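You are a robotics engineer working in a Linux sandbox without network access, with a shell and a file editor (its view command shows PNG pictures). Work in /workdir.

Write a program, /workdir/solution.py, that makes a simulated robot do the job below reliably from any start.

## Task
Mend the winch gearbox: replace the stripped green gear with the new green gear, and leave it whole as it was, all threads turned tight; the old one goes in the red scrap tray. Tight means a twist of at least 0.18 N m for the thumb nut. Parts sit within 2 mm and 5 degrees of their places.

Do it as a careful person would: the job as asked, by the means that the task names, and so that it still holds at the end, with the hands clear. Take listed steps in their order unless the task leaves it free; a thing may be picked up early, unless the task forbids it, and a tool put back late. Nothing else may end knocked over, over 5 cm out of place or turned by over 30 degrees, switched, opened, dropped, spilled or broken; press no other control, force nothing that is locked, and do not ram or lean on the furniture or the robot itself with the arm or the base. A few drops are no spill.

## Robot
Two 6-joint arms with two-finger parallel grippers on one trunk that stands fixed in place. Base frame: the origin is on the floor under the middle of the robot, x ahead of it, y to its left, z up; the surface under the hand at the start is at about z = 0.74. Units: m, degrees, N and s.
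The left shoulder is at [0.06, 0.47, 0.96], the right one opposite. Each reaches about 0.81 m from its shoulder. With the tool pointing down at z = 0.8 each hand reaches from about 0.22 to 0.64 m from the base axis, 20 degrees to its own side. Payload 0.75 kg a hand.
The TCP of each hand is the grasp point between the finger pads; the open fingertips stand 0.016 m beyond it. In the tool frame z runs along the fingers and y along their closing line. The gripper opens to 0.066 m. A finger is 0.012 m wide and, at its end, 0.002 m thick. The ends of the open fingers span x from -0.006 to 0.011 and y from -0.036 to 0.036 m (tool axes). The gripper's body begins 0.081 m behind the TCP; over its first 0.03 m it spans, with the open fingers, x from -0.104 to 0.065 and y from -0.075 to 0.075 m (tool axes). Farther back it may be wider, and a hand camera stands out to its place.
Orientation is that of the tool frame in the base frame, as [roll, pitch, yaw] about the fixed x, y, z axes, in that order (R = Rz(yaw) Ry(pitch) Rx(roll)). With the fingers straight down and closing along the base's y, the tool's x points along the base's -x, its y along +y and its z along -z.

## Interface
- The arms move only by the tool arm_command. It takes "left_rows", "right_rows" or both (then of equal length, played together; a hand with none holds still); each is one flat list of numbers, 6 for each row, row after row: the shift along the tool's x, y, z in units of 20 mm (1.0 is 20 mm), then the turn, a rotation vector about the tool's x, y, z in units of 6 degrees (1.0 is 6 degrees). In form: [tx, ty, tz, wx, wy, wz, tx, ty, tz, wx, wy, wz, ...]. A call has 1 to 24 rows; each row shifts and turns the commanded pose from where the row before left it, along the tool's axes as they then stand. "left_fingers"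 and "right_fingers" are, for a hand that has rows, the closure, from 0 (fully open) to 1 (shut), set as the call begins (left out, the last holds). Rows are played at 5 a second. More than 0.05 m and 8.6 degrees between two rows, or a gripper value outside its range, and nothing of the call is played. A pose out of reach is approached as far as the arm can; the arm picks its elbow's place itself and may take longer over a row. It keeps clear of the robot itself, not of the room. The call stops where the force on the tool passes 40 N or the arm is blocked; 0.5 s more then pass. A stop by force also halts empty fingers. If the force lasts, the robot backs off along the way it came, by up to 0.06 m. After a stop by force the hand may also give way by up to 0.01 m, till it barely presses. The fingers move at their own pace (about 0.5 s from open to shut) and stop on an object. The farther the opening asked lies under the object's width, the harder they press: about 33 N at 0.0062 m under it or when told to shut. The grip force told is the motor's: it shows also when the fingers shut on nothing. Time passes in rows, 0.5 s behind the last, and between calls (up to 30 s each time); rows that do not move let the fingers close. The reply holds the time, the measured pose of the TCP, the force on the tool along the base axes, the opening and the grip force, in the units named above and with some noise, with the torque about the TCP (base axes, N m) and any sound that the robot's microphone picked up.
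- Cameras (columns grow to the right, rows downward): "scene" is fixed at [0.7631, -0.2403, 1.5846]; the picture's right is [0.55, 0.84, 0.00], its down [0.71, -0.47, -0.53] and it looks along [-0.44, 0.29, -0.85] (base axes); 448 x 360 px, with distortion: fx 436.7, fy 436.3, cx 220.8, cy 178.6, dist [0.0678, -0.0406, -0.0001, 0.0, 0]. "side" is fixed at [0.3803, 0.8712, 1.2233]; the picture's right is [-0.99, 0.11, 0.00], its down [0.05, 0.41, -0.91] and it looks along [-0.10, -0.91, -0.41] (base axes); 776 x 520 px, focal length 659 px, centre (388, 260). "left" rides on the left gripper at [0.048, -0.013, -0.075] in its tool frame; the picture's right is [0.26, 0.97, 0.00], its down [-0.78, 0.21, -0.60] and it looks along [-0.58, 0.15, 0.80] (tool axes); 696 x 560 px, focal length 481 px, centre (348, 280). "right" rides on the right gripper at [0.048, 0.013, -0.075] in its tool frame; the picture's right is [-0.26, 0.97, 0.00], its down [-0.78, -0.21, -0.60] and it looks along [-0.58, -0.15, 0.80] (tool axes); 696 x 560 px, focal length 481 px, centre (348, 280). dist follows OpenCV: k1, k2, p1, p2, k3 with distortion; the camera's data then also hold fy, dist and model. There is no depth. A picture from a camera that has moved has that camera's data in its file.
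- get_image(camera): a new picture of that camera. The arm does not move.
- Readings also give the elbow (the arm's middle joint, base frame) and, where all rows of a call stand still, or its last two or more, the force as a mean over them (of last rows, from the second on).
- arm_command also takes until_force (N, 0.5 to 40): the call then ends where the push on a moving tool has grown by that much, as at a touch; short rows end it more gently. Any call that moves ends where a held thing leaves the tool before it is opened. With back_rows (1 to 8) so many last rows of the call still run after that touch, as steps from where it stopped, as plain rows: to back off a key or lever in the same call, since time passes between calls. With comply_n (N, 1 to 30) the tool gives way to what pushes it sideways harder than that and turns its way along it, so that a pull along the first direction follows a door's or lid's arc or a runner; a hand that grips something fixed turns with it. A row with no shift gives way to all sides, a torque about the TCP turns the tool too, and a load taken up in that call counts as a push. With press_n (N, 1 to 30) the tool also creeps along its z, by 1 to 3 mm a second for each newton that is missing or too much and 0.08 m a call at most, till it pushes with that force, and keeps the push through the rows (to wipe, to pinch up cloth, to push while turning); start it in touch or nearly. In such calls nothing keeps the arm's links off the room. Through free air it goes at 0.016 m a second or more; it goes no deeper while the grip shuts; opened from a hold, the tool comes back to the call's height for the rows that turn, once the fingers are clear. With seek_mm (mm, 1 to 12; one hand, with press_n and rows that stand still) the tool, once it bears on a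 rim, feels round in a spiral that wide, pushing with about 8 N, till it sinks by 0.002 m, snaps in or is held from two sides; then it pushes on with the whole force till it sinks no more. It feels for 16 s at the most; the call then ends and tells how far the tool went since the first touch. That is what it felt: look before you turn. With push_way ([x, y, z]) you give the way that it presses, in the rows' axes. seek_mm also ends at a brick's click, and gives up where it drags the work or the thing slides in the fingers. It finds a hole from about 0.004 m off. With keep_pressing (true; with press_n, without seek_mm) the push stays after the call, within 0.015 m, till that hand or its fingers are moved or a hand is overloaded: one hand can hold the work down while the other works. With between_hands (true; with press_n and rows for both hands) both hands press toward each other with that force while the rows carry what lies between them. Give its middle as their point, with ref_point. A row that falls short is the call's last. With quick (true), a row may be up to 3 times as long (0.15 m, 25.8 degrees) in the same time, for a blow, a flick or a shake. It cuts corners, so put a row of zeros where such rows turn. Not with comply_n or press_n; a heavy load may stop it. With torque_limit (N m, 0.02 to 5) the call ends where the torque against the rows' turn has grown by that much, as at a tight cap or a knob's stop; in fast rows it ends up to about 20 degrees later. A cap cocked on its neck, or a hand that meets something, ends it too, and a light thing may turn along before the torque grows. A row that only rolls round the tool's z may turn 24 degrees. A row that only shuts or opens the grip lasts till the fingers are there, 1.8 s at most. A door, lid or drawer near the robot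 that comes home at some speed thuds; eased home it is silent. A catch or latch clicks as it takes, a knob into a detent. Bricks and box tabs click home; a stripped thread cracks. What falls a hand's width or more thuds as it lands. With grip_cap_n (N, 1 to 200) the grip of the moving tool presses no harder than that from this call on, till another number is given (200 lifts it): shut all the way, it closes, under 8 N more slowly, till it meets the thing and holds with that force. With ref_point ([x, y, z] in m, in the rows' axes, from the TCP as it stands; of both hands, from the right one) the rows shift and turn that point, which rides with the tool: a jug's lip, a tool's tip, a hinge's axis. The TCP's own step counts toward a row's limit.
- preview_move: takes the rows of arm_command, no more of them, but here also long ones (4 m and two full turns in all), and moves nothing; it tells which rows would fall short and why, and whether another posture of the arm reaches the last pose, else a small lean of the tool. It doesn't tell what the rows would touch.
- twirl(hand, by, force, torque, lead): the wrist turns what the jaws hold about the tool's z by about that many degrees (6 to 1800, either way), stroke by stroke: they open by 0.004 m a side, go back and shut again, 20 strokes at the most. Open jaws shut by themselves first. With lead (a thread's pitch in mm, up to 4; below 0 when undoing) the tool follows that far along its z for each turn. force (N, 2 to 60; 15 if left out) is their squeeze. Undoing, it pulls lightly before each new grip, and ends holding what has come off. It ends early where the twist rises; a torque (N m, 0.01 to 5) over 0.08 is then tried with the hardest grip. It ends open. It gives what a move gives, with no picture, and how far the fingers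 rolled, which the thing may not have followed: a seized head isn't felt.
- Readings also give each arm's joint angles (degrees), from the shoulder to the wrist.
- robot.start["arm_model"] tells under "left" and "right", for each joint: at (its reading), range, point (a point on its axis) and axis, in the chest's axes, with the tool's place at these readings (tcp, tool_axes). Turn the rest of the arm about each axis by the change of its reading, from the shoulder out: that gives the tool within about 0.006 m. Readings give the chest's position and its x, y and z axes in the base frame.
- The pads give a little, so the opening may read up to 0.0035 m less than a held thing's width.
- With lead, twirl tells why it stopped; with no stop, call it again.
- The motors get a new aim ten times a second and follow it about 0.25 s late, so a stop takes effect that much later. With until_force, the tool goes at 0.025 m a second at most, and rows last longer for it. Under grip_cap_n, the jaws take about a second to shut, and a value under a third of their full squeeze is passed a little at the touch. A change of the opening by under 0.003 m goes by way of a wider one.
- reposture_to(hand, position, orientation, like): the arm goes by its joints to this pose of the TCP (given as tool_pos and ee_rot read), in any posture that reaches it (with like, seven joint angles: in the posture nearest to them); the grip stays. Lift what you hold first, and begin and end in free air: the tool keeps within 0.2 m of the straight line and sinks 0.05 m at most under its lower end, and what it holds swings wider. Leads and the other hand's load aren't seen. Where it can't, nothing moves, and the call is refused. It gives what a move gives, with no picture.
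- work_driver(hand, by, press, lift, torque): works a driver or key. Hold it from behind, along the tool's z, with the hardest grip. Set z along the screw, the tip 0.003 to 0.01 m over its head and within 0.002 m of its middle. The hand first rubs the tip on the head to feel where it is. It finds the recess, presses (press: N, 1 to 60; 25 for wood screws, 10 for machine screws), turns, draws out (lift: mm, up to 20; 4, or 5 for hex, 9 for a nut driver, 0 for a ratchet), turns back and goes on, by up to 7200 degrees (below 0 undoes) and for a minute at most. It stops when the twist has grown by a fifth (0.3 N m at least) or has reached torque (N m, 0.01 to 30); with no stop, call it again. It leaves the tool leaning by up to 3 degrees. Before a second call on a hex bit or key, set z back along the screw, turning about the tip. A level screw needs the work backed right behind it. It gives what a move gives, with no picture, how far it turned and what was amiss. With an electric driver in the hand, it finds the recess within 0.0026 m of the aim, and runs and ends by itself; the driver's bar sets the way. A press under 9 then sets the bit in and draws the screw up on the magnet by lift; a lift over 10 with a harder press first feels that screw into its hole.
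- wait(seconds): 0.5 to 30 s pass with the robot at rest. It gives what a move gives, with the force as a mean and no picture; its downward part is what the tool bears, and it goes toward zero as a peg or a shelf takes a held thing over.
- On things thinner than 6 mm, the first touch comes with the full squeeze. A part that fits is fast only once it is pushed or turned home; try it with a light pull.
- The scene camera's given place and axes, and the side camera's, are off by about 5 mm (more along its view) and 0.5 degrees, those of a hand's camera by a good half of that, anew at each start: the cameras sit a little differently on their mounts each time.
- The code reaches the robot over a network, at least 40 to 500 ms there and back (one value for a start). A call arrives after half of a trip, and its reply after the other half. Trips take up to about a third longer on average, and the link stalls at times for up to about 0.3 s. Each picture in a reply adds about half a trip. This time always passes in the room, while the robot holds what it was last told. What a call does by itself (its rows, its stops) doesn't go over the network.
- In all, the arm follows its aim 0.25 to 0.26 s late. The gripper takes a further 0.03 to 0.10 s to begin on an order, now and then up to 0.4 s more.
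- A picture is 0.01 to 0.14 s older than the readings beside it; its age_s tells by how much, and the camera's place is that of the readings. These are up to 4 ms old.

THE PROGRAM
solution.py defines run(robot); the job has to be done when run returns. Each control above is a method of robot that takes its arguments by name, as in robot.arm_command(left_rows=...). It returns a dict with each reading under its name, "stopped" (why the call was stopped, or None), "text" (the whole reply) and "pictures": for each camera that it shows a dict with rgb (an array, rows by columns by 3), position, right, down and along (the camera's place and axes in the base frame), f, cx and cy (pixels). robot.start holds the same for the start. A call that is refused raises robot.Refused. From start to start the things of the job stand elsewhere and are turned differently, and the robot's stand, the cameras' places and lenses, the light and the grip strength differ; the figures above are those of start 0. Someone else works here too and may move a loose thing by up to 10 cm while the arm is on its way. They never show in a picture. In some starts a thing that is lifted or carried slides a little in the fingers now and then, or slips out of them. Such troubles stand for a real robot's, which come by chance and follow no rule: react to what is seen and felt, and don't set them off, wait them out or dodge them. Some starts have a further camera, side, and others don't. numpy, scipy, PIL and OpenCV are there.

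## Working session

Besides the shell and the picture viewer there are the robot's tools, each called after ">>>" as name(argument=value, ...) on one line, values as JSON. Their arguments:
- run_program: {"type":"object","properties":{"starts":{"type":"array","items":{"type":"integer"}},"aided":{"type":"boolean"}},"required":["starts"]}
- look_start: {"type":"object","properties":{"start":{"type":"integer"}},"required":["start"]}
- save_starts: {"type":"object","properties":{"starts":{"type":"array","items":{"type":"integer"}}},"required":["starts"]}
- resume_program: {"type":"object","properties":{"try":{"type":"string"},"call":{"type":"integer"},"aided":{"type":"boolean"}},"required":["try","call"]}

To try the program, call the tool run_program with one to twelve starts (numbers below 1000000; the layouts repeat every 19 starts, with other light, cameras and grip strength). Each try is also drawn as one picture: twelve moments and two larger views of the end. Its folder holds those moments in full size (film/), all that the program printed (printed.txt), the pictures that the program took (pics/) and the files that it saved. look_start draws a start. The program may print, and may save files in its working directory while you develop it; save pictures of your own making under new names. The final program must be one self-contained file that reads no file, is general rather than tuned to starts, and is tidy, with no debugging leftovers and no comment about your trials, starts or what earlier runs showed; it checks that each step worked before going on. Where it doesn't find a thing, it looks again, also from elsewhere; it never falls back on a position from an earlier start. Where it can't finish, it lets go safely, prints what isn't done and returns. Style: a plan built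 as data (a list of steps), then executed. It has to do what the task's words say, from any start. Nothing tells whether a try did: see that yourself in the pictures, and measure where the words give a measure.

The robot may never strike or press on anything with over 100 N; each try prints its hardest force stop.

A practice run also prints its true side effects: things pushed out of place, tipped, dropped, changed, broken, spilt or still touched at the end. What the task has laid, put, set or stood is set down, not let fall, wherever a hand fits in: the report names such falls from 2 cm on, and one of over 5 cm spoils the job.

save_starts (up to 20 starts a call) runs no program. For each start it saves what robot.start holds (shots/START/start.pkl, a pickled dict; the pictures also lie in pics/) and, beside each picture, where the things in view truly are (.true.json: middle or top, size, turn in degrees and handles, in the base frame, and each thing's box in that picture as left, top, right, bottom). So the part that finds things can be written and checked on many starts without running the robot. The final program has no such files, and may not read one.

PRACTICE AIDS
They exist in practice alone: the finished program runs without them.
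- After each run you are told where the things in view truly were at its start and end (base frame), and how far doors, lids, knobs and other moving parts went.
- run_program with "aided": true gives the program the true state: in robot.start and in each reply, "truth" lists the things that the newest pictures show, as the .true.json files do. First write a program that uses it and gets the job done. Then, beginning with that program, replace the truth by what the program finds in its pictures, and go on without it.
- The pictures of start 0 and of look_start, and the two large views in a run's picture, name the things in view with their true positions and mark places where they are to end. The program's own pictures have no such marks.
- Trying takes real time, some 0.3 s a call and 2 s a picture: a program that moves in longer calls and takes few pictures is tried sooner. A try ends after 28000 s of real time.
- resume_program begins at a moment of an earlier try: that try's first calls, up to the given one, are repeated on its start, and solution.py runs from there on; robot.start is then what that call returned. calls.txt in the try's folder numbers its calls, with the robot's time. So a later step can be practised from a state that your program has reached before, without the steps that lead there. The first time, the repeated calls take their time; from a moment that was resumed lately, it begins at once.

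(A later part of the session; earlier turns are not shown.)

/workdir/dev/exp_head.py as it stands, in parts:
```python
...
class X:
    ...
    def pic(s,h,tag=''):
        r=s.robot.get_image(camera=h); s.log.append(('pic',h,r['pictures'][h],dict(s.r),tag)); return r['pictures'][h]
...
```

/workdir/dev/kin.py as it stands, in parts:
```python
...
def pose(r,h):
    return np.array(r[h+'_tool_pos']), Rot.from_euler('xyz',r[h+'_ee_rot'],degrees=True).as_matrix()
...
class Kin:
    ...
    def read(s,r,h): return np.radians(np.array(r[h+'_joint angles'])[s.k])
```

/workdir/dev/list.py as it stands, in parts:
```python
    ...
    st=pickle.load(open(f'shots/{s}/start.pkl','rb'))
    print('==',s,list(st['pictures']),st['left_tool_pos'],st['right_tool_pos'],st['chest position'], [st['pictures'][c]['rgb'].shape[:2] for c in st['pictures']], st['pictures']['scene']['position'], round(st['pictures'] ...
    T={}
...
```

View /workdir/dev/m.png

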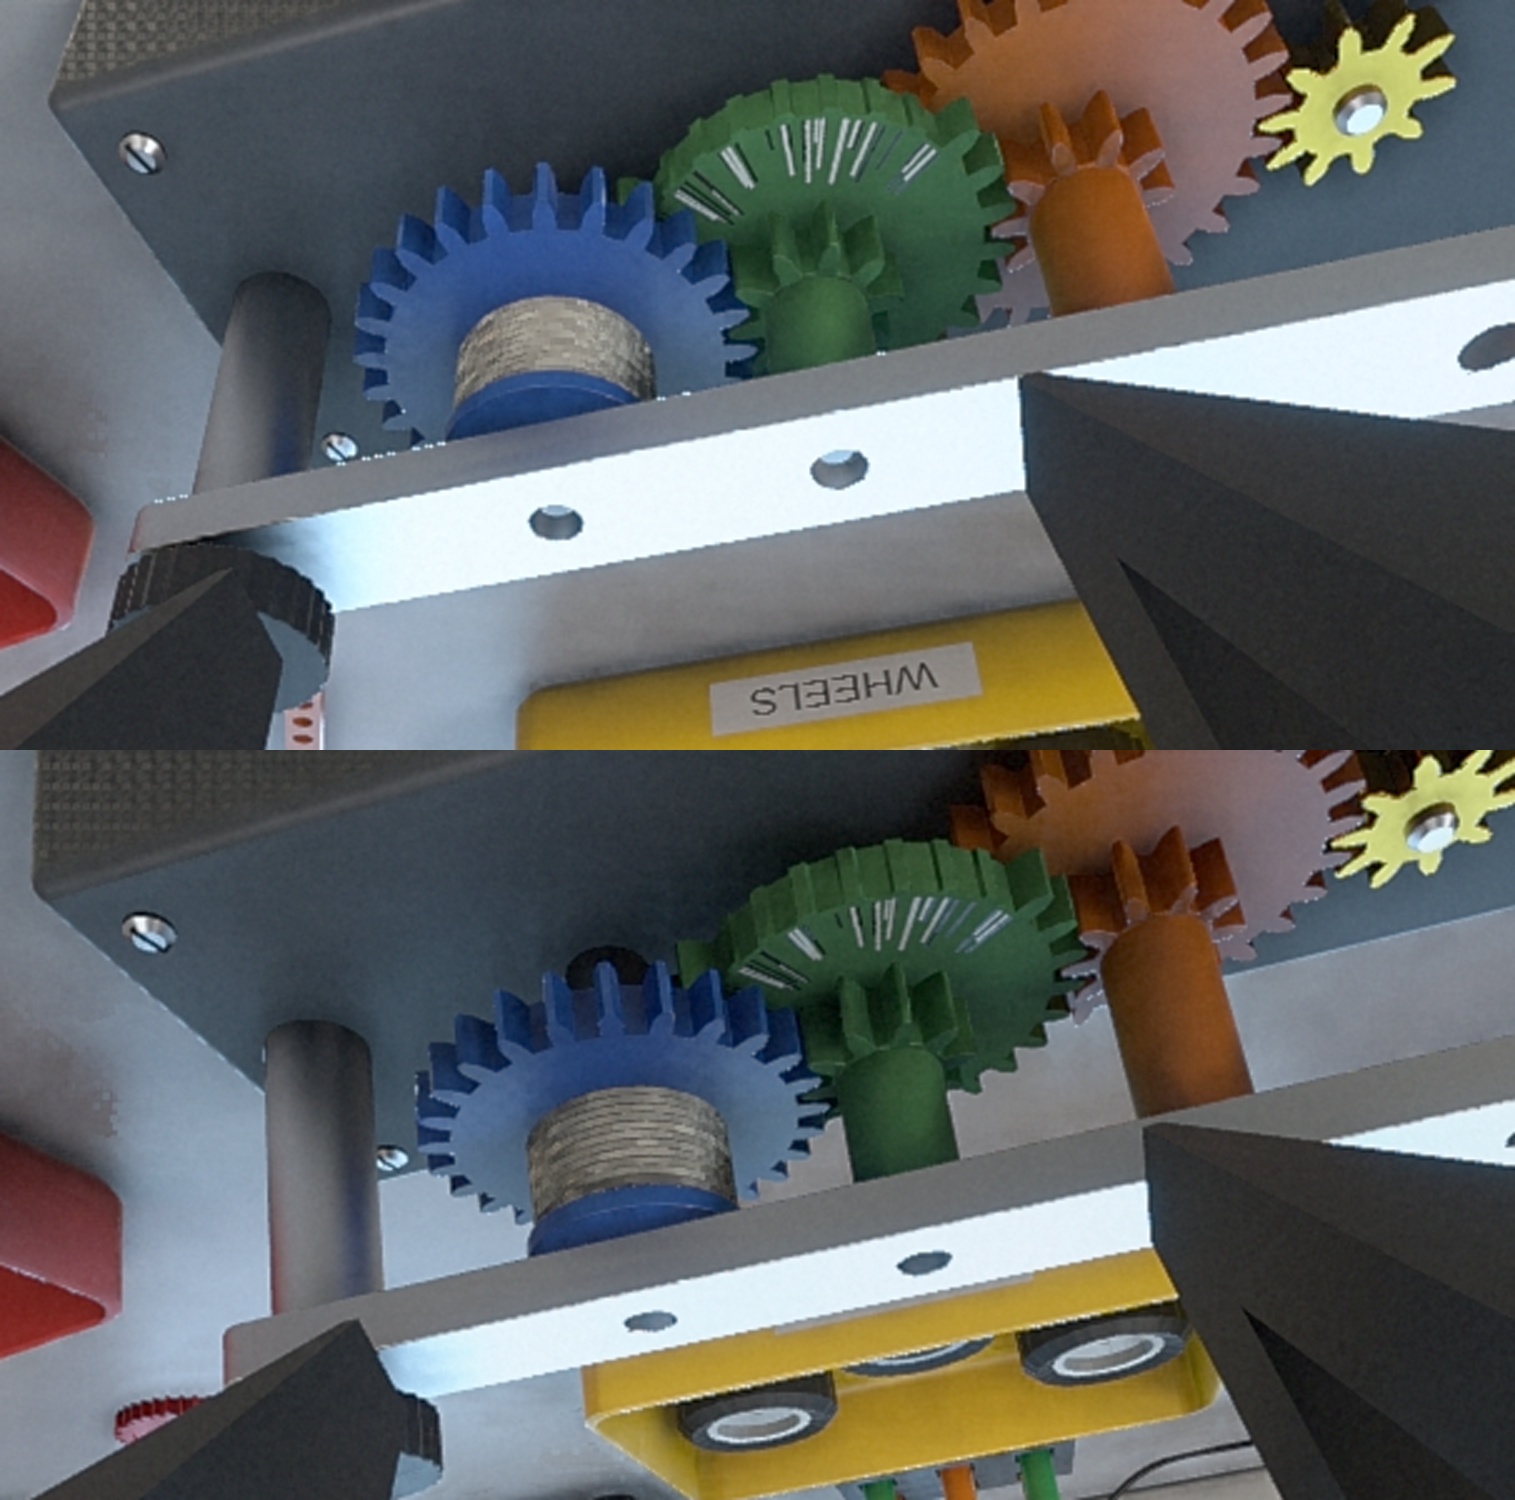

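```bash
cd /workdir/dev; cat > v0.py <<'E'
import numpy as np, cv2
from scipy.spatial.transform import Rotation as Rot
def rot(v): return cv2.Rodrigues(np.asarray(v,float))[0]
def rvec(R): return Rot.from_matrix(R).as_rotvec()
def frame(R=np.eye(3),t=(0,0,0)):
    T=np.eye(4);T[:3,:3]=R;T[:3,3]=t;return T
def inv(T): return frame(T[:3,:3].T,-T[:3,:3].T@T[:3,3])
def app(T,P): return P@T[:3,:3].T+T[:3,3]
def nudge(x): return frame(rot(x[3:]),x[:3])
def rz(d): return rot([0,0,np.radians(d)])
G=dict(bx=115,by=40,bz=30,pr=6,barx=112,bary=10,bar0=78,bar1=86,h0=3.3,h1=3.3,h2=3.3,h3=3.3,nr=13.3,n1=99,nh=4,
  ow0=34,ow1=42,op1=51,gw0=43,gw1=51,gp1=60,bw0=52,bw1=60,hub=6.5,dr=13,f0=73,fr=14,y0=33,y1=42,sx=105,sy=30,sr=3,sz=31,
  root=23.5,tip=28,w0=1.7,w1=1.35,w2=0.5,proot=7.5,ptip=12,pw0=1.3,pw1=1.35,pw2=0.4,pho=0,phg=0,phb=0,phy=0,phop=0,phgp=0,ys=3,ysz=45,lab=0)
def teeth(n,root,tip,w,ph):
    pitch=tip-2; pts=[]
    for k in range(n):
        a=np.radians(ph)+2*np.pi*k/n; c,s=np.cos(a),np.sin(a)
        for r,h in((root,-w[0]),(pitch,-w[1]),(tip,-w[2]),(tip,w[2]),(pitch,w[1]),(root,w[0])):
            x=np.sqrt(r*r-h*h); pts.append((x*c-h*s,x*s+h*c))
    return np.array(pts)
class Solid:
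    def __init__(s,kind,c,size,z0,z1,tag,top=True,bottom=True,poly=None,n=None):
        s.kind,s.c,s.size,s.z0,s.z1,s.tag,s.top,s.bottom,s.poly=kind,np.array(c,float),size,z0,z1,tag,top,bottom,poly
        if kind in('cyl','hole'):
            n=n or 24; a=np.arange(n)*2*np.pi/n; s.n=np.c_[np.cos(a),np.sin(a)]; s.p=s.c+size*s.n
        elif kind=='box':
            P=[];N=[]
            for ax in(0,1):
                m=n[1-ax]
                for sg in(-1,1):
                    p=np.zeros((m,2));p[:,ax]=sg*size[ax];p[:,1-ax]=np.linspace(-1,1,m)*(size[1-ax]-3);q=p*0;q[:,ax]=sg;P.append(p);N.append(q)
            s.p=np.vstack(P)+s.c;s.n=np.vstack(N)
        else:
            d=np.roll(poly,-1,0)-poly; s.p=poly+d/2+s.c; s.n=np.c_[d[:,1],-d[:,0]]/np.linalg.norm(d,axis=1)[:,None]
            a=np.arctan2(poly[:,1],poly[:,0]); o=np.argsort(a); s.pa=a[o]; s.pr=np.linalg.norm(poly,axis=1)[o]
    def blocks(s,P,eye):
        if s.kind=='hole': return np.zeros(len(P),bool)
        D=eye-P; a=(s.z0-P[:,2])/D[:,2]; b=(s.z1-P[:,2])/D[:,2]
        t0=np.maximum(np.minimum(a,b),0);t1=np.minimum(np.maximum(a,b),1); Q=P[:,:2]-s.c; d=D[:,:2]
        if s.kind=='box':
            a=(-np.array(s.size)-Q)/d;b=(np.array(s.size)-Q)/d
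            return np.maximum(t0,np.minimum(a,b).max(1))<np.minimum(t1,np.maximum(a,b).min(1))
        t=np.clip(-(Q*d).sum(1)/(d*d).sum(1),t0,t1)
        hit=(t1>t0)&(np.linalg.norm(Q+t[:,None]*d,axis=1)<s.size)
        if s.kind=='gear' and hit.any():
            tt=t0[hit,None]+(t1-t0)[hit,None]*np.linspace(0,1,10); X=Q[hit,None]+tt[...,None]*d[hit,None]
            hit[hit]=(np.hypot(X[...,0],X[...,1])<np.interp(np.arctan2(X[...,1],X[...,0]),s.pa,s.pr,period=2*np.pi)).any(1)
        return hit
    def edges(s,eye):
        n=len(s.p); front=((eye[:2]-s.p)*s.n).sum(1)>0
        N=np.c_[s.n,np.zeros(n)];Tn=np.c_[-s.n[:,1],s.n[:,0],np.zeros(n)]
        P=[np.c_[s.p,np.full(n,s.z1)],np.c_[s.p,np.full(n,s.z0)]];Ns=[N,N];Ts=[Tn,Tn];ok=[np.full(n,s.top),front&s.bottom&(s.kind!='hole')]
        crease=[front,np.zeros(n,bool)]
        if s.kind=='cyl':
            e=eye[:2]-s.c;L=np.linalg.norm(e); a=np.arctan2(e[1],e[0]); b=np.arccos(min(1,s.size/L))
            for sg in(-1,1):
                m=s.m; nn=np.array([np.cos(a+sg*b),np.sin(a+sg*b),0])
                P.append(np.c_[np.tile(s.c+s.size*nn[:2],(m,1)),s.z0+(np.arange(m)+.5)/max(m,1)*(s.z1-s.z0)]);Ns.append(np.tile(nn,(m,1)));Ts.append(np.tile([0,0,1.],(m,1)));ok.append(np.full(m,L>s.size*1.5));crease.append(np.zeros(m,bool))
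        return [np.concatenate(x) for x in(P,Ns,Ts,ok,crease)]
    m=0
def cyl(c,r,z0,z1,tag,m=0,**k):
    s=Solid('cyl',c,r,z0,z1,tag,**k);s.m=m;return s
def gearbox(g,parts=('bar','nuts','blue','green')):
    S=[Solid('box',(0,0),(g['bx'],g['by']),0,g['bz'],'base',n=(60,20))]
    big=lambda ph:teeth(26,g['root'],g['tip'],(g['w0'],g['w1'],g['w2']),ph)
    small=lambda ph:teeth(10,g['proot'],g['ptip'],(g['pw0'],g['pw1'],g['pw2']),ph)
    for x in(-1,1):
        S.append(cyl((100*x,0),g['pr'],g['bz'],g['bar0'],'pillar',m=14))
        for y in(-1,1): S.append(cyl((g['sx']*x,g['sy']*y),g['sr'],g['bz'],g['sz'],'screw',n=12,bottom=False))
        S.append(cyl((100*x,0),g['nr'],g['bar1'],g['n1'],'nut',m=4,n=48)); S.append(Solid('hole',(100*x,0),g['nh'],0,g['n1']+.01,'nuthole',n=16))
    S.append(Solid('box',(0,0),(g['barx'],g['bary']),g['bar0'],g['bar1'],'bar',n=(70,6)))
    for i,x in enumerate((54,18,-18,-54)): S.append(Solid('hole',(x,0),g['h%d'%i],0,g['bar1']+.01,'hole',n=16))
    S+=[Solid('gear',(-18,0),g['tip'],g['ow0'],g['ow1'],'orange',poly=big(g['pho'])),Solid('gear',(-18,0),g['ptip'],g['ow1'],g['op1'],'orange',poly=small(g['phop'])),cyl((-18,0),g['hub'],g['op1'],77,'orange',m=8)]
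    S+=[Solid('gear',(18,0),g['tip'],g['gw0'],g['gw1'],'green',poly=big(g['phg'])),Solid('gear',(18,0),g['ptip'],g['gw1'],g['gp1'],'green',poly=small(g['phgp'])),cyl((18,0),g['hub'],g['gp1'],77,'green',m=6)]
    S+=[Solid('gear',(54,0),g['tip'],g['bw0'],g['bw1'],'blue',poly=big(g['phb'])),cyl((54,0),g['dr'],g['bw1'],g['f0'],'rope',m=4,top=False,n=40),cyl((54,0),g['fr'],g['f0'],77,'blue',n=40)]
    S+=[Solid('gear',(-54,0),g['ptip'],g['y0'],g['y1'],'yellow',poly=small(g['phy'])),cyl((-54,0),g['ys'],g['y1'],g['ysz'],'steel',n=12)]
    return S
def all_edges(S,eye):
    E=[s.edges(eye) for s in S]; P,N,T,ok,cr=[np.concatenate([e[i] for e in E]) for i in range(5)]
    tag=np.concatenate([[s.tag]*len(e[0]) for s,e in zip(S,E)])
    return P,N,T,ok,cr,tag
def visible(S,P,N,eye):
    Q=P+0.25*N+[0,0,0.05]; v=np.ones(len(P),bool)
    for s in S: v&=~s.blocks(Q,eye)
    return v
class View:
    def __init__(s,pic):
        s.rgb=pic['rgb'];s.f,s.c=pic['f'],np.array([pic['cx'],pic['cy']])-0.5;s.h,s.w=s.rgb.shape[:2]
        R=Rot.from_matrix(np.c_[pic['right'],pic['down'],pic['along']]).as_matrix(); s.T=frame(R,np.array(pic['position'])*1000)
        s.im=cv2.GaussianBlur(s.rgb.astype(np.float32),(0,0),0.9)
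        l=np.log(s.im+18); s.F=np.dstack([l.mean(2),(l[...,0]-l[...,1])*1.2,(l[...,2]-(l[...,0]+l[...,1])/2)*1.0]).astype(np.float32)
        s.gx=cv2.Sobel(s.F,-1,1,0,ksize=3)/8;s.gy=cv2.Sobel(s.F,-1,0,1,ksize=3)/8
        s.mask=np.ones((s.h,s.w),np.uint8)
    def px(s,Pc): return s.f*Pc[...,:2]/np.maximum(Pc[...,2:],1)+s.c
    def free(s,u):
        i=np.round(u).astype(int); ok=(i[:,0]>3)&(i[:,0]<s.w-4)&(i[:,1]>3)&(i[:,1]<s.h-4)
        ok[ok]=s.mask[i[ok,1],i[ok,0]]>0; return ok
    def grad(s,u,n):
        u=u.astype(np.float32)
        gx=cv2.remap(s.gx,u[...,0],u[...,1],cv2.INTER_LINEAR);gy=cv2.remap(s.gy,u[...,0],u[...,1],cv2.INTER_LINEAR)
        a=np.linalg.norm(gx*n[:,None,0,None]+gy*n[:,None,1,None],axis=2);b=np.linalg.norm(gx*n[:,None,1,None]-gy*n[:,None,0,None],axis=2)
        return a,b
def project(v,M,P,Tn):
    Pc=app(M,P);u=v.px(Pc);t=v.px(Pc+0.1*Tn@M[:3,:3].T)-u;t/=np.linalg.norm(t,axis=1)[:,None]+1e-12
    return Pc,u,np.c_[t[:,1],-t[:,0]]
def samples(v,S,M):
    eye=inv(M)[:3,3];P,N,Tn,ok,cr,tag=all_edges(S,eye)
    Pc=app(M,P); ok=ok&(Pc[:,2]>20)&v.free(v.px(Pc)); ok[ok]=visible(S,P[ok],N[ok],eye)
    return ok,P,Tn,cr,tag
def measure(v,u,n,sig):
    r=max(3,int(2.5*sig)); st=0.5 if r<6 else 1; d=np.arange(-r,r+.01,st)
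    a,b=v.grad(u[:,None]+d[None,:,None]*n[:,None],n)
    q=a**2/(a**2+3*b**2+1e-9)*a/(a+0.03)
    pk=np.zeros_like(a,bool);pk[:,1:-1]=(a[:,1:-1]>=a[:,:-2])&(a[:,1:-1]>a[:,2:])
    sc=pk*q*np.exp(-d**2/(2*sig**2)); j=np.clip(sc.argmax(1),1,len(d)-2);i=np.arange(len(u))
    den=a[i,j-1]-2*a[i,j]+a[i,j+1]; off=d[j]+st*np.clip(0.5*(a[i,j-1]-a[i,j+1])/np.minimum(den,-1e-9),-1,1)
    return off,q[i,j]*pk[i,j]
def jac(v,Pc,n,c):
    z=Pc[:,2];g=np.c_[n[:,0]/z,n[:,1]/z,-(n*Pc[:,:2]).sum(1)/z**2]*v.f
    return np.c_[g,np.cross(Pc-c,g)]
def refine(v,S,M,sigs=(6,4,3,2,1.5,1.2,1,1)):
    for it,sig in enumerate(sigs):
        if it%3==0: ok,P,Tn,cr,tag=samples(v,S,M);P,Tn,cr=P[ok],Tn[ok],cr[ok]
        if len(P)<20: return M,0
        Pc,u,n=project(v,M,P,Tn); off,q=measure(v,u,n,sig*1.3); c=Pc.mean(0);J=jac(v,Pc,n,c);x=np.zeros(6)
        for _ in range(4):
            w=q**2*np.where(cr,0.5,1)/(1+((off-J@x)/(0.7*sig))**2)**2
            x=np.linalg.solve((J*w[:,None]).T@J+np.diag([.01]*3+[100]*3),(J*w[:,None]).T@off)
        M=frame(t=c)@nudge(x)@frame(t=-c)@M
    return M,float((q*np.exp(-off**2/2)).mean())
def coarse(v,S,M,r=70,st=2):
    ok,P,Tn,cr,tag=samples(v,S,M);k=ok&~cr;P,Tn=P[k],Tn[k]
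    Pc,u,n=project(v,M,P,Tn)
    F=cv2.GaussianBlur(v.F,(0,0),1.5)[::2,::2]; gx=cv2.Sobel(F,-1,1,0)/8;gy=cv2.Sobel(F,-1,0,1)/8
    xx=(gx*gx).sum(2);yy=(gy*gy).sum(2);xy=(gx*gy).sum(2);den=xx+yy+0.03**2
    A=np.dstack([(xx-yy)/den,2*xy/den])*v.mask[::2,::2,None]; R=r//2
    A=cv2.copyMakeBorder(A.astype(np.float32),R,R,R,R,0)
    B=np.zeros((F.shape[0],F.shape[1],2),np.float32);i=np.round(u/2).astype(int)
    np.add.at(B,(i[:,1],i[:,0]),np.c_[n[:,0]**2-n[:,1]**2,2*n[:,0]*n[:,1]]);B=cv2.GaussianBlur(B,(0,0),1.0)
    C=cv2.matchTemplate(A,B,cv2.TM_CCORR)/len(P); y,x=np.unravel_index(C.argmax(),C.shape)
    c=u.mean(0); ray=lambda p:np.r_[(p-v.c)/v.f,1]/np.linalg.norm(np.r_[(p-v.c)/v.f,1])
    return np.cross(ray(c),ray(c+2*(np.array([x,y])-R))),C.max(),ray(c)
def draw(v,S,M,sc=2):
    im=cv2.resize((255*(v.rgb[...,::-1]/255.)**.75).astype(np.uint8),None,fx=sc,fy=sc,interpolation=cv2.INTER_CUBIC)
    ok,P,Tn,cr,tag=samples(v,S,M); Pc,u,n=project(v,M,P[ok],Tn[ok])
    for a,b,c in zip(u,n,cr[ok]):
        t=np.array([b[1],-b[0]])*1.2; cv2.line(im,tuple((((a-t)+.5)*sc*16-8).astype(int)),tuple((((a+t)+.5)*sc*16-8).astype(int)),(255,0,255) if c else (0,255,255),1,cv2.LINE_AA,4)
    return im
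def finger_mask(v,Tt,width):
    M=inv(v.T)@Tt
    for sg in(-1,1):
        w=width/2-1
        for pts in ([(x,sg*(w+y),z) for x0,x1,y1,z in((-7,12,5,19),(-24,24,30,-40)) for x in(x0,x1) for y in(0,y1)],
                    [(x,sg*(w+y),z) for x0,x1,y1,z in((-24,26,45,-35),(-24,30,45,-62)) for x in(x0,x1) for y in(-8,y1)]):
            u=v.px(app(M,np.array(pts,float))); cv2.fillConvexPoly(v.mask,cv2.convexHull(np.clip(u,-3000,3000).astype(np.int32)),0)
E
cat > a2.py <<'E'
from v0 import *
from kin import pose
import pickle,sys
def load(run):
    L=pickle.load(open(f'../runs/{run}/log.pkl','rb')); st=L[0][1]; t=[t for t in st['truth'] if t['name']=='gearbox case'][0]
    W=frame(rz(t['yaw']),[t['centre'][0]*1e3,t['centre'][1]*1e3,740]); out=[]
    for e in L:
        if e[0]=='pic':
            v=View(e[2]);v.hand=e[1];v.r=e[3];v.tag=e[4];p,R=pose(e[3],e[1]);v.Tt=frame(R,p*1e3);finger_mask(v,v.Tt,e[3][e[1]+'_width']*1e3);out.append(v)
    return st,W,out
def fit(v,S,M):
    best=None
    for it in range(2):
      M0=M;cands=[]
      for a in((-4,-2,0,2,4) if it==0 else (0,)):
        for dz in((-8,0,8) if it==0 else (0,)):
          ax=inv(v.T)[:3,2]; c=app(M0,np.array([0,0,60.])); M1=frame(t=c+dz*c/np.linalg.norm(c))@frame(rot(ax*np.radians(a)))@frame(t=-c)@M0
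          w,s,_=coarse(v,S,M1,70 if it==0 else 20); cands.append((s,frame(rot(w))@M1))
      M=max(cands,key=lambda c:c[0])[1]
    return refine(v,S,M)
if __name__=='__main__':
    st,W,V=load('004_start3');S=gearbox(G);ims=[]
    for i in(1,3,5,22):
        v=V[i];M,s=fit(v,S,inv(v.T)@W);print(i,s);im=draw(v,S,M);im[cv2.resize(v.mask,None,fx=2,fy=2)==0,2]+=30;ims.append(im[:760,:1392][:, 100:1100] if 0 else im[:760])
    cv2.imwrite('m.png',cv2.resize(np.vstack([np.hstack(ims[:2]),np.hstack(ims[2:])]),None,fx=.72,fy=.72,interpolation=cv2.INTER_AREA))
E
time python3 a2.py
```

```text
1 0.19817612568069487
3 0.4197755298887462
5 0.3054701932744474
22 0.4264553227098053
real	0m3.531s
user	0m2.675s
sys	0m0.978s
```

View /workdir/dev/m.png

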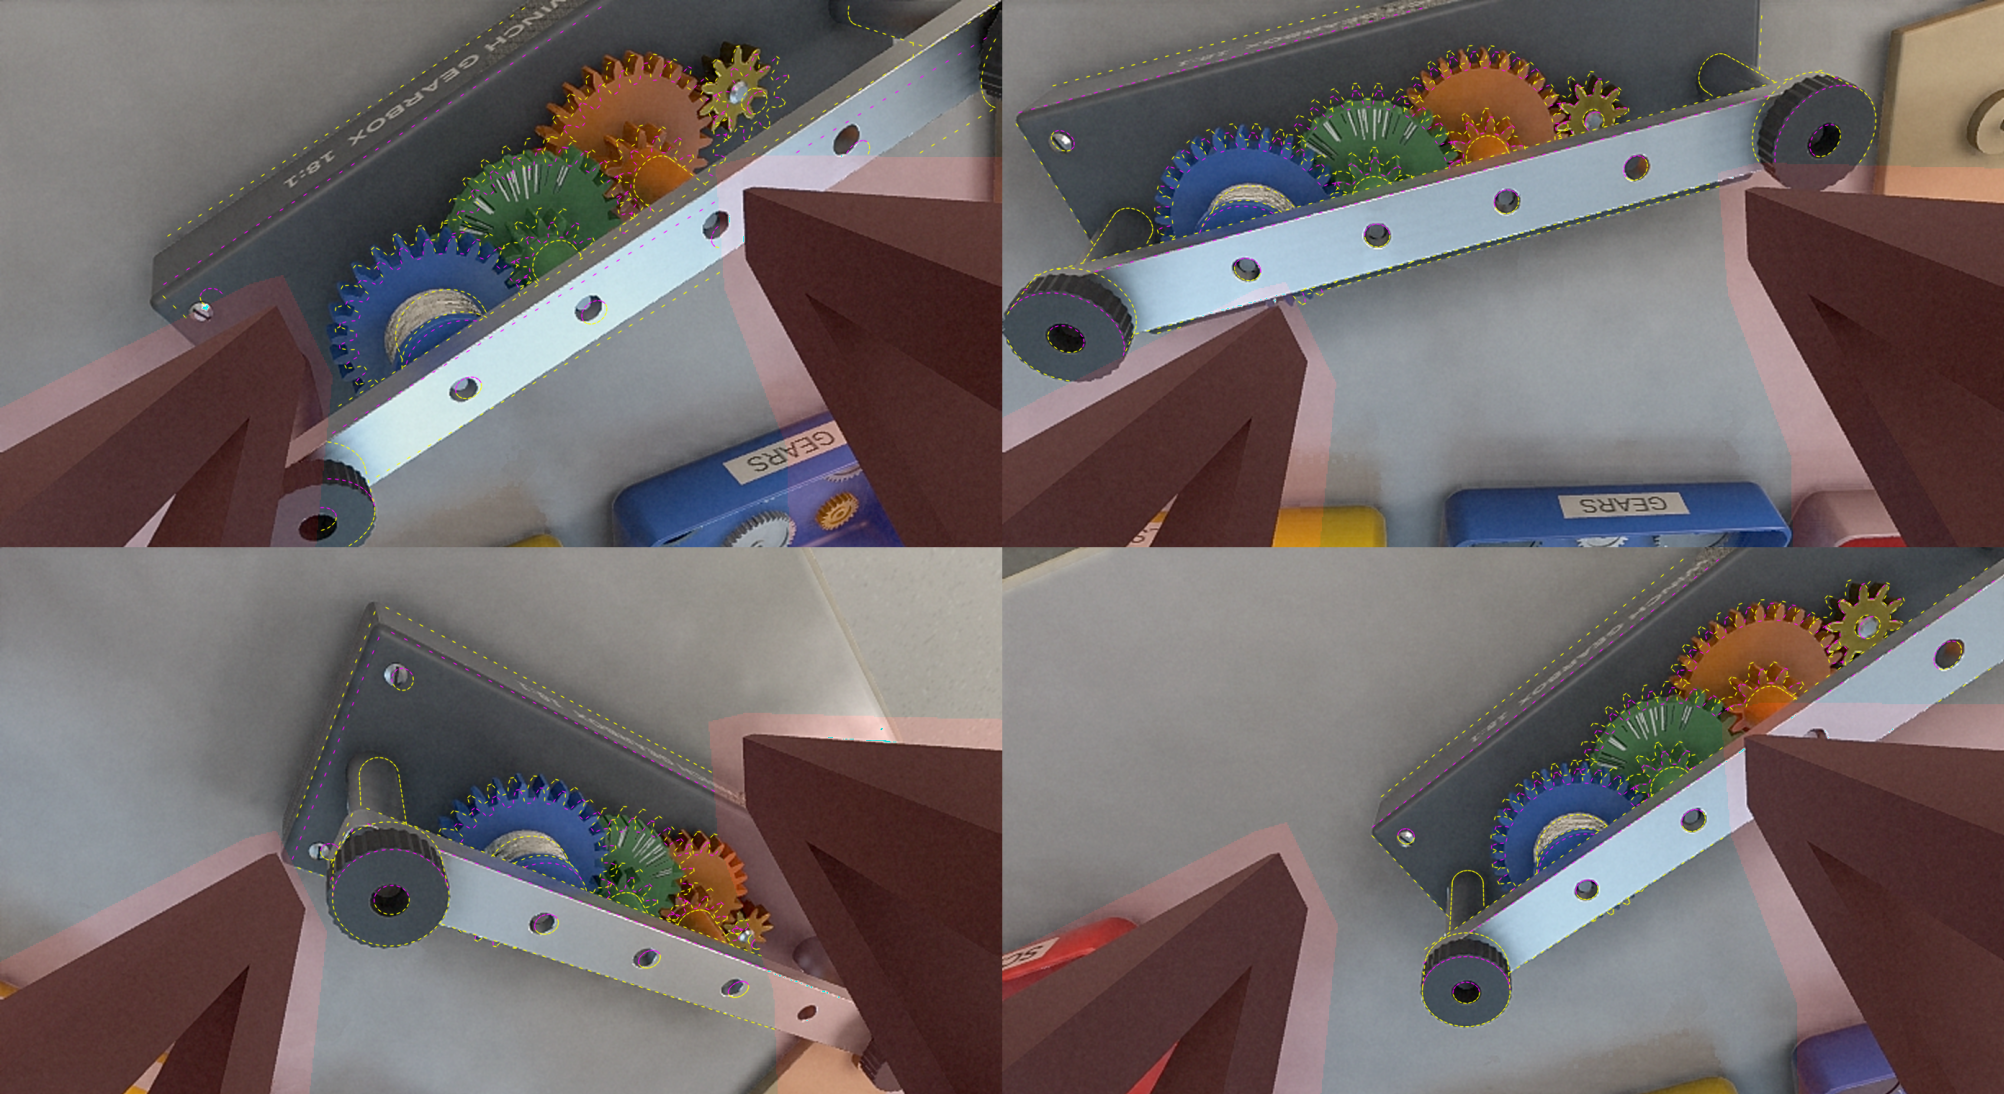

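```bash
cd /workdir/dev; cat > a3.py <<'E'
from a2 import *
import v0
np.set_printoptions(precision=2,suppress=True,linewidth=200)
V=[];Ms=[]
S=gearbox(G)
for run in('004_start3','004_start13','004_start17'):
    st,W,Vs=load(run)
    for i,v in enumerate(Vs):
        M,s=fit(v,S,inv(v.T)@W); v.run=run;v.W=W;v.i=i
        print(run,i,round(s,2),end='; ')
        if s>0.38 and not v.tag: V.append(v);Ms.append(M)
print(len(V))
# rectified tops
def rect(v,M,x0,z,r=32,sc=8):
    g=np.arange(-r,r,1/sc);X,Y=np.meshgrid(g+x0,-g);P=np.dstack([X,Y,X*0+z]).reshape(-1,3)
    u=v.px(app(M,P)).reshape(len(g),len(g),2).astype(np.float32)
    vis=visible(S,P[::1]+[0,0,.2],P*0,inv(M)[:3,3]) if 0 else 1
    return cv2.remap(v.rgb[...,::-1],u[...,0],u[...,1],cv2.INTER_CUBIC)
rows=[]
for x0,z in((54,60),(18,51),(-18,42),(-54,42)):
    rows.append(np.median([rect(v,M,x0,z) for v,M in zip(V,Ms) if v.run=='004_start3'],0).astype(np.uint8))
cv2.imwrite('m.png',np.hstack(rows))
pickle.dump([(v.run,v.i,M) for v,M in zip(V,Ms)],open('fits.pkl','wb'))
E
time python3 a3.py
```

```text
004_start3 0 0.38; 004_start3 1 0.2; 004_start3 2 0.24; 004_start3 3 0.42; 004_start3 4 0.48; 004_start3 5 0.31; 004_start3 6 0.39; 004_start3 7 0.45; 004_start3 8 0.5; 004_start3 9 0.46; 004_start3 10 0.47; 004_start3 11 0.47; 004_start3 12 0.4; 004_start3 13 0.31; 004_start3 14 0.36; 004_start3 15 0.26; 004_start3 16 0.41; 004_start3 17 0.34; 004_start3 18 0.31; 004_start3 19 0.42; 004_start3 20 0.31; 004_start3 21 0.42; 004_start3 22 0.43; 004_start3 23 0.34; 004_start3 24 0.31; 004_start3 25 0.34; 004_start3 26 0.29; 004_start3 27 0.34; 004_start3 28 0.33; 004_start3 29 0.32; 004_start3 30 0.39; 004_start3 31 0.38; 004_start3 32 0.31; 004_start3 33 0.28; 004_start3 34 0.37; 004_start3 35 0.32; 004_start3 36 0.26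; 004_start3 37 0.34; 004_start3 38 0.5; 004_start3 39 0.33; 004_start3 40 0.29; 004_start3 41 0.34; 004_start3 42 0.38; 004_start3 43 0.35; 004_start3 44 0.35; 004_start3 45 0.37; 004_start3 46 0.38; 004_start3 47 0.38; 004_start3 48 0.35; 004_start3 49 0.37; 004_start13 0 0.38; 004_start13 1 0.38; 004_start13 2 0.39; 004_start13 3 0.31; 004_start13 4 0.42; 004_start13 5 0.31; 004_start13 6 0.43; 004_start13 7 0.37; 004_start13 8 0.42; 004_start13 9 0.54; 004_start13 10 0.37; 004_start13 11 0.38; 004_start13 12 0.42; 004_start13 13 0.4; 004_start13 14 0.4; 004_start13 15 0.4; 004_start13 16 0.37; 004_start13 17 0.38; 004_start13 18 0.32; 004_start13 19 0.36; 004_start13 20 0.31; 004_start13 21 0.34; 004_start13 22 0.33; 004_start13 23 0.35; 004_start13 24 0.32; 004_start13 25 0.31; 004_start13 26 0.28; 004_start13 27 0.28; 004_start13 28 0.4; 004_start13 29 0.26; 004_start13 30 0.49; 004_start13 31 0.4; 004_start13 32 0.35; 004_start13 33 0.44; 004_start13 34 0.31; 004_start13 35 0.36; 004_start13 36 0.41; 004_start13 37 0.46; 004_start13 38 0.44; 004_start13 39 0.39; 004_start13 40 0.31; 004_start13 41 0.37; 004_start13 42 0.36; 004_start13 43 0.35; 004_start13 44 0.28; 004_start13 45 0.36; 004_start13 46 0.36; 004_start13 47 0.35; 004_start13 48 0.36; 004_start13 49 0.35; 004_start17 0 0.41; 004_start17 1 0.4; 004_start17 2 0.4; 004_start17 3 0.3; 004_start17 4 0.37; 004_start17 5 0.3; 004_start17 6 0.36; 004_start17 7 0.37; 004_start17 8 0.49; 004_start17 9 0.38; 004_start17 10 0.36; 004_start17 11 0.36; 004_start17 12 0.3; 004_start17 13 0.63; 004_start17 14 0.32; 004_start17 15 0.34; 004_start17 16 0.35; 004_start17 17 0.29; 004_start17 18 0.29; 004_start17 19 0.33; 004_start17 20 0.31; 004_start17 21 0.3; 004_start17 22 0.3; 004_start17 23 0.31; 004_start17 24 0.3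; 004_start17 25 0.36; 004_start17 26 0.43; 004_start17 27 0.54; 004_start17 28 0.45; 004_start17 29 0.43; 004_start17 30 0.38; 004_start17 31 0.41; 004_start17 32 0.37; 004_start17 33 0.36; 004_start17 34 0.35; 004_start17 35 0.36; 004_start17 36 0.43; 004_start17 37 0.45; 004_start17 38 0.35; 004_start17 39 0.53; 004_start17 40 0.41; 004_start17 41 0.36; 004_start17 42 0.34; 004_start17 43 0.36; 004_start17 44 0.34; 004_start17 45 0.34; 004_start17 46 0.33; 004_start17 47 0.35; 004_start17 48 0.37; 004_start17 49 0.36; 43
real	0m57.989s
user	0m56.678s
sys	0m1.926s
```

View /workdir/dev/m.png

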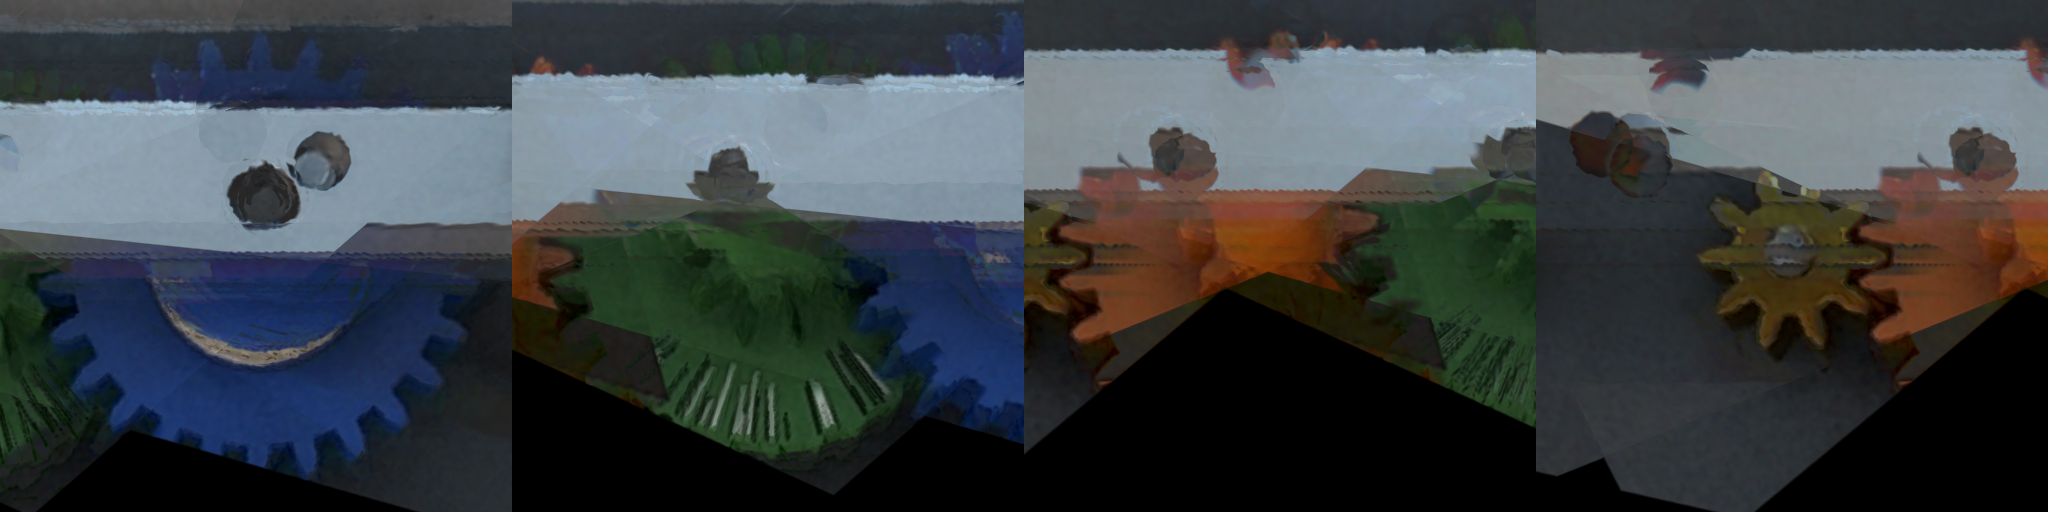

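```bash
cd /workdir/dev; python3 - <<'E'
s=open('v0.py').read()
s=s.replace("pho=0,phg=0,phb=0","pho=6.923,phg=6.923,phb=6.923").replace("pr=6,","pr=7,")
s=s.replace("def teeth(n,root,tip,w,ph):","def teeth(n,root,tip,w,ph,strip=False):")
s=s.replace("x=np.sqrt(r*r-h*h);","r=root+(r-root)*(0.2 if strip and -150<(np.degrees(a)+180)%360-180<-45 else 1); x=np.sqrt(r*r-h*h);")
s=s.replace("big=lambda ph:teeth(26,g['root'],g['tip'],(g['w0'],g['w1'],g['w2']),ph)","big=lambda ph,st=False:teeth(26,g['root'],g['tip'],(g['w0'],g['w1'],g['w2']),ph,st)").replace("big(g['phg'])","big(g['phg'],True)")
open('v0.py','w').write(s)
E
cat > a4.py <<'E'
from a2 import *
np.set_printoptions(precision=2,suppress=True,linewidth=200)
def joint(V,Ms,g,keys,build,sigs=(3,2,2,1.5,1.2,1,1)):
    for sig in sigs:
        S=build(g); Sd=[build({**g,k:g[k]+0.01}) for k in keys]; H=np.eye(len(keys))*1.0;b=np.zeros(len(keys))
        for i,v in enumerate(V):
            M,_=refine(v,S,Ms[i],(sig,sig)); Ms[i]=M; eye=inv(M)[:3,3]
            ok,P,Tn,cr,tag=samples(v,S,M); Pc,u,n=project(v,M,P[ok],Tn[ok]); off,q=measure(v,u,n,sig*1.3); J=jac(v,Pc,n,Pc.mean(0))
            Jg=np.array([((v.px(app(M,all_edges(s,eye)[0][ok]))-u)*n).sum(1)/0.01 for s in Sd]).T
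            w=q**2*np.where(cr[ok],0.5,1)/(1+(off/sig)**2)**2
            A=(J*w[:,None]).T@J+np.diag([.01]*3+[100]*3);B=(J*w[:,None]).T@Jg;K=np.linalg.solve(A,B)
            H+=(Jg*w[:,None]).T@Jg-B.T@K;b+=(Jg*w[:,None]).T@off-K.T@((J*w[:,None]).T@off)
        x=np.linalg.solve(H,b)*1.5
        for k,d in zip(keys,x): g[k]+=d
    print({k:round(float(g[k]),2) for k in keys})
if __name__=='__main__':
    S=gearbox(G);V=[];Ms=[];sc=[]
    for run in('004_start3','004_start17'):
        st,W,Vs=load(run)
        for i,v in enumerate(Vs):
            if v.tag: continue
            M,s=fit(v,S,inv(v.T)@W); sc.append(round(s,2))
            if s>0.42 and samples(v,S,M)[0].sum()>400: V.append(v);Ms.append(M)
    print(sc,len(V))
    keys=[k for k in G if k not in('bar1','lab')]
    g=dict(G);joint(V,Ms,g,keys,gearbox)
    pickle.dump(g,open('g.pkl','wb'));S=gearbox(g)
    print([round(refine(v,S,M)[1],2) for v,M in zip(V,Ms)])
    ims=[draw(V[i],S,Ms[i])[:760] for i in(1,3,5,12)]
    cv2.imwrite('m.png',cv2.resize(np.vstack([np.hstack(ims[:2]),np.hstack(ims[2:])]),None,fx=.72,fy=.72,interpolation=cv2.INTER_AREA))
E
time python3 a4.py
```

```text
[0.37, 0.5, 0.49, 0.51, 0.61, 0.47, 0.49, 0.55, 0.56, 0.49, 0.54, 0.54, 0.5, 0.49, 0.49, 0.47, 0.46, 0.44, 0.44, 0.43, 0.44, 0.41, 0.39, 0.44, 0.46, 0.38, 0.44, 0.42, 0.43, 0.52, 0.44, 0.48, 0.55, 0.61, 0.59, 0.47, 0.55, 0.49, 0.51, 0.51, 0.58, 0.52, 0.56, 0.54, 0.42, 0.62, 0.53, 0.45, 0.55, 0.52, 0.56, 0.55, 0.52, 0.49, 0.51, 0.46, 0.53, 0.49, 0.49, 0.51, 0.53, 0.59, 0.55, 0.56] 49
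{'bx': 114.22, 'by': 39.52, 'bz': 30.29, 'pr': 6.92, 'barx': 111.8, 'bary': 10.13, 'bar0': 78.63, 'h0': 3.32, 'h1': 3.27, 'h2': 3.28, 'h3': 3.22, 'nr': 13.58, 'n1': 98.37, 'nh': 4.22, 'ow0': 33.4, 'ow1': 42.1, 'op1': 50.4, 'gw0': 44.29, 'gw1': 50.87, 'gp1': 59.19, 'bw0': 51.5, 'bw1': 59.74, 'hub': 6.5, 'dr': 13.87, 'f0': 74.68, 'fr': 14.65, 'y0': 36.53, 'y1': 41.72, 'sx': 104.4, 'sy': 29.77, 'sr': 3.13, 'sz': 33.55, 'root': 23.81, 'tip': 27.93, 'w0': -0.98, 'w1': -0.63, 'w2': -2.28, 'proot': 7.77, 'ptip': 11.56, 'pw0': 1.34, 'pw1': 1.56, 'pw2': 0.65, 'pho': 7.0, 'phg': 7.3, 'phb': 7.22, 'phy': -0.24, 'phop': -0.42, 'phgp': 0.14, 'ys': 2.93, 'ysz': 43.74}
[0.5, 0.48, 0.52, 0.49, 0.48, 0.56, 0.57, 0.55, 0.5, 0.5, 0.44, 0.46, 0.45, 0.46, 0.43, 0.43, 0.46, 0.47, 0.49, 0.42, 0.43, 0.43, 0.53, 0.56, 0.55, 0.45, 0.48, 0.47, 0.51, 0.52, 0.57, 0.49, 0.53, 0.51, 0.52, 0.45, 0.54, 0.51, 0.54, 0.52, 0.48, 0.49, 0.52, 0.48, 0.51, 0.52, 0.52, 0.54, 0.51]
real	1m4.549s
user	1m38.340s
sys	0m1.518s
```

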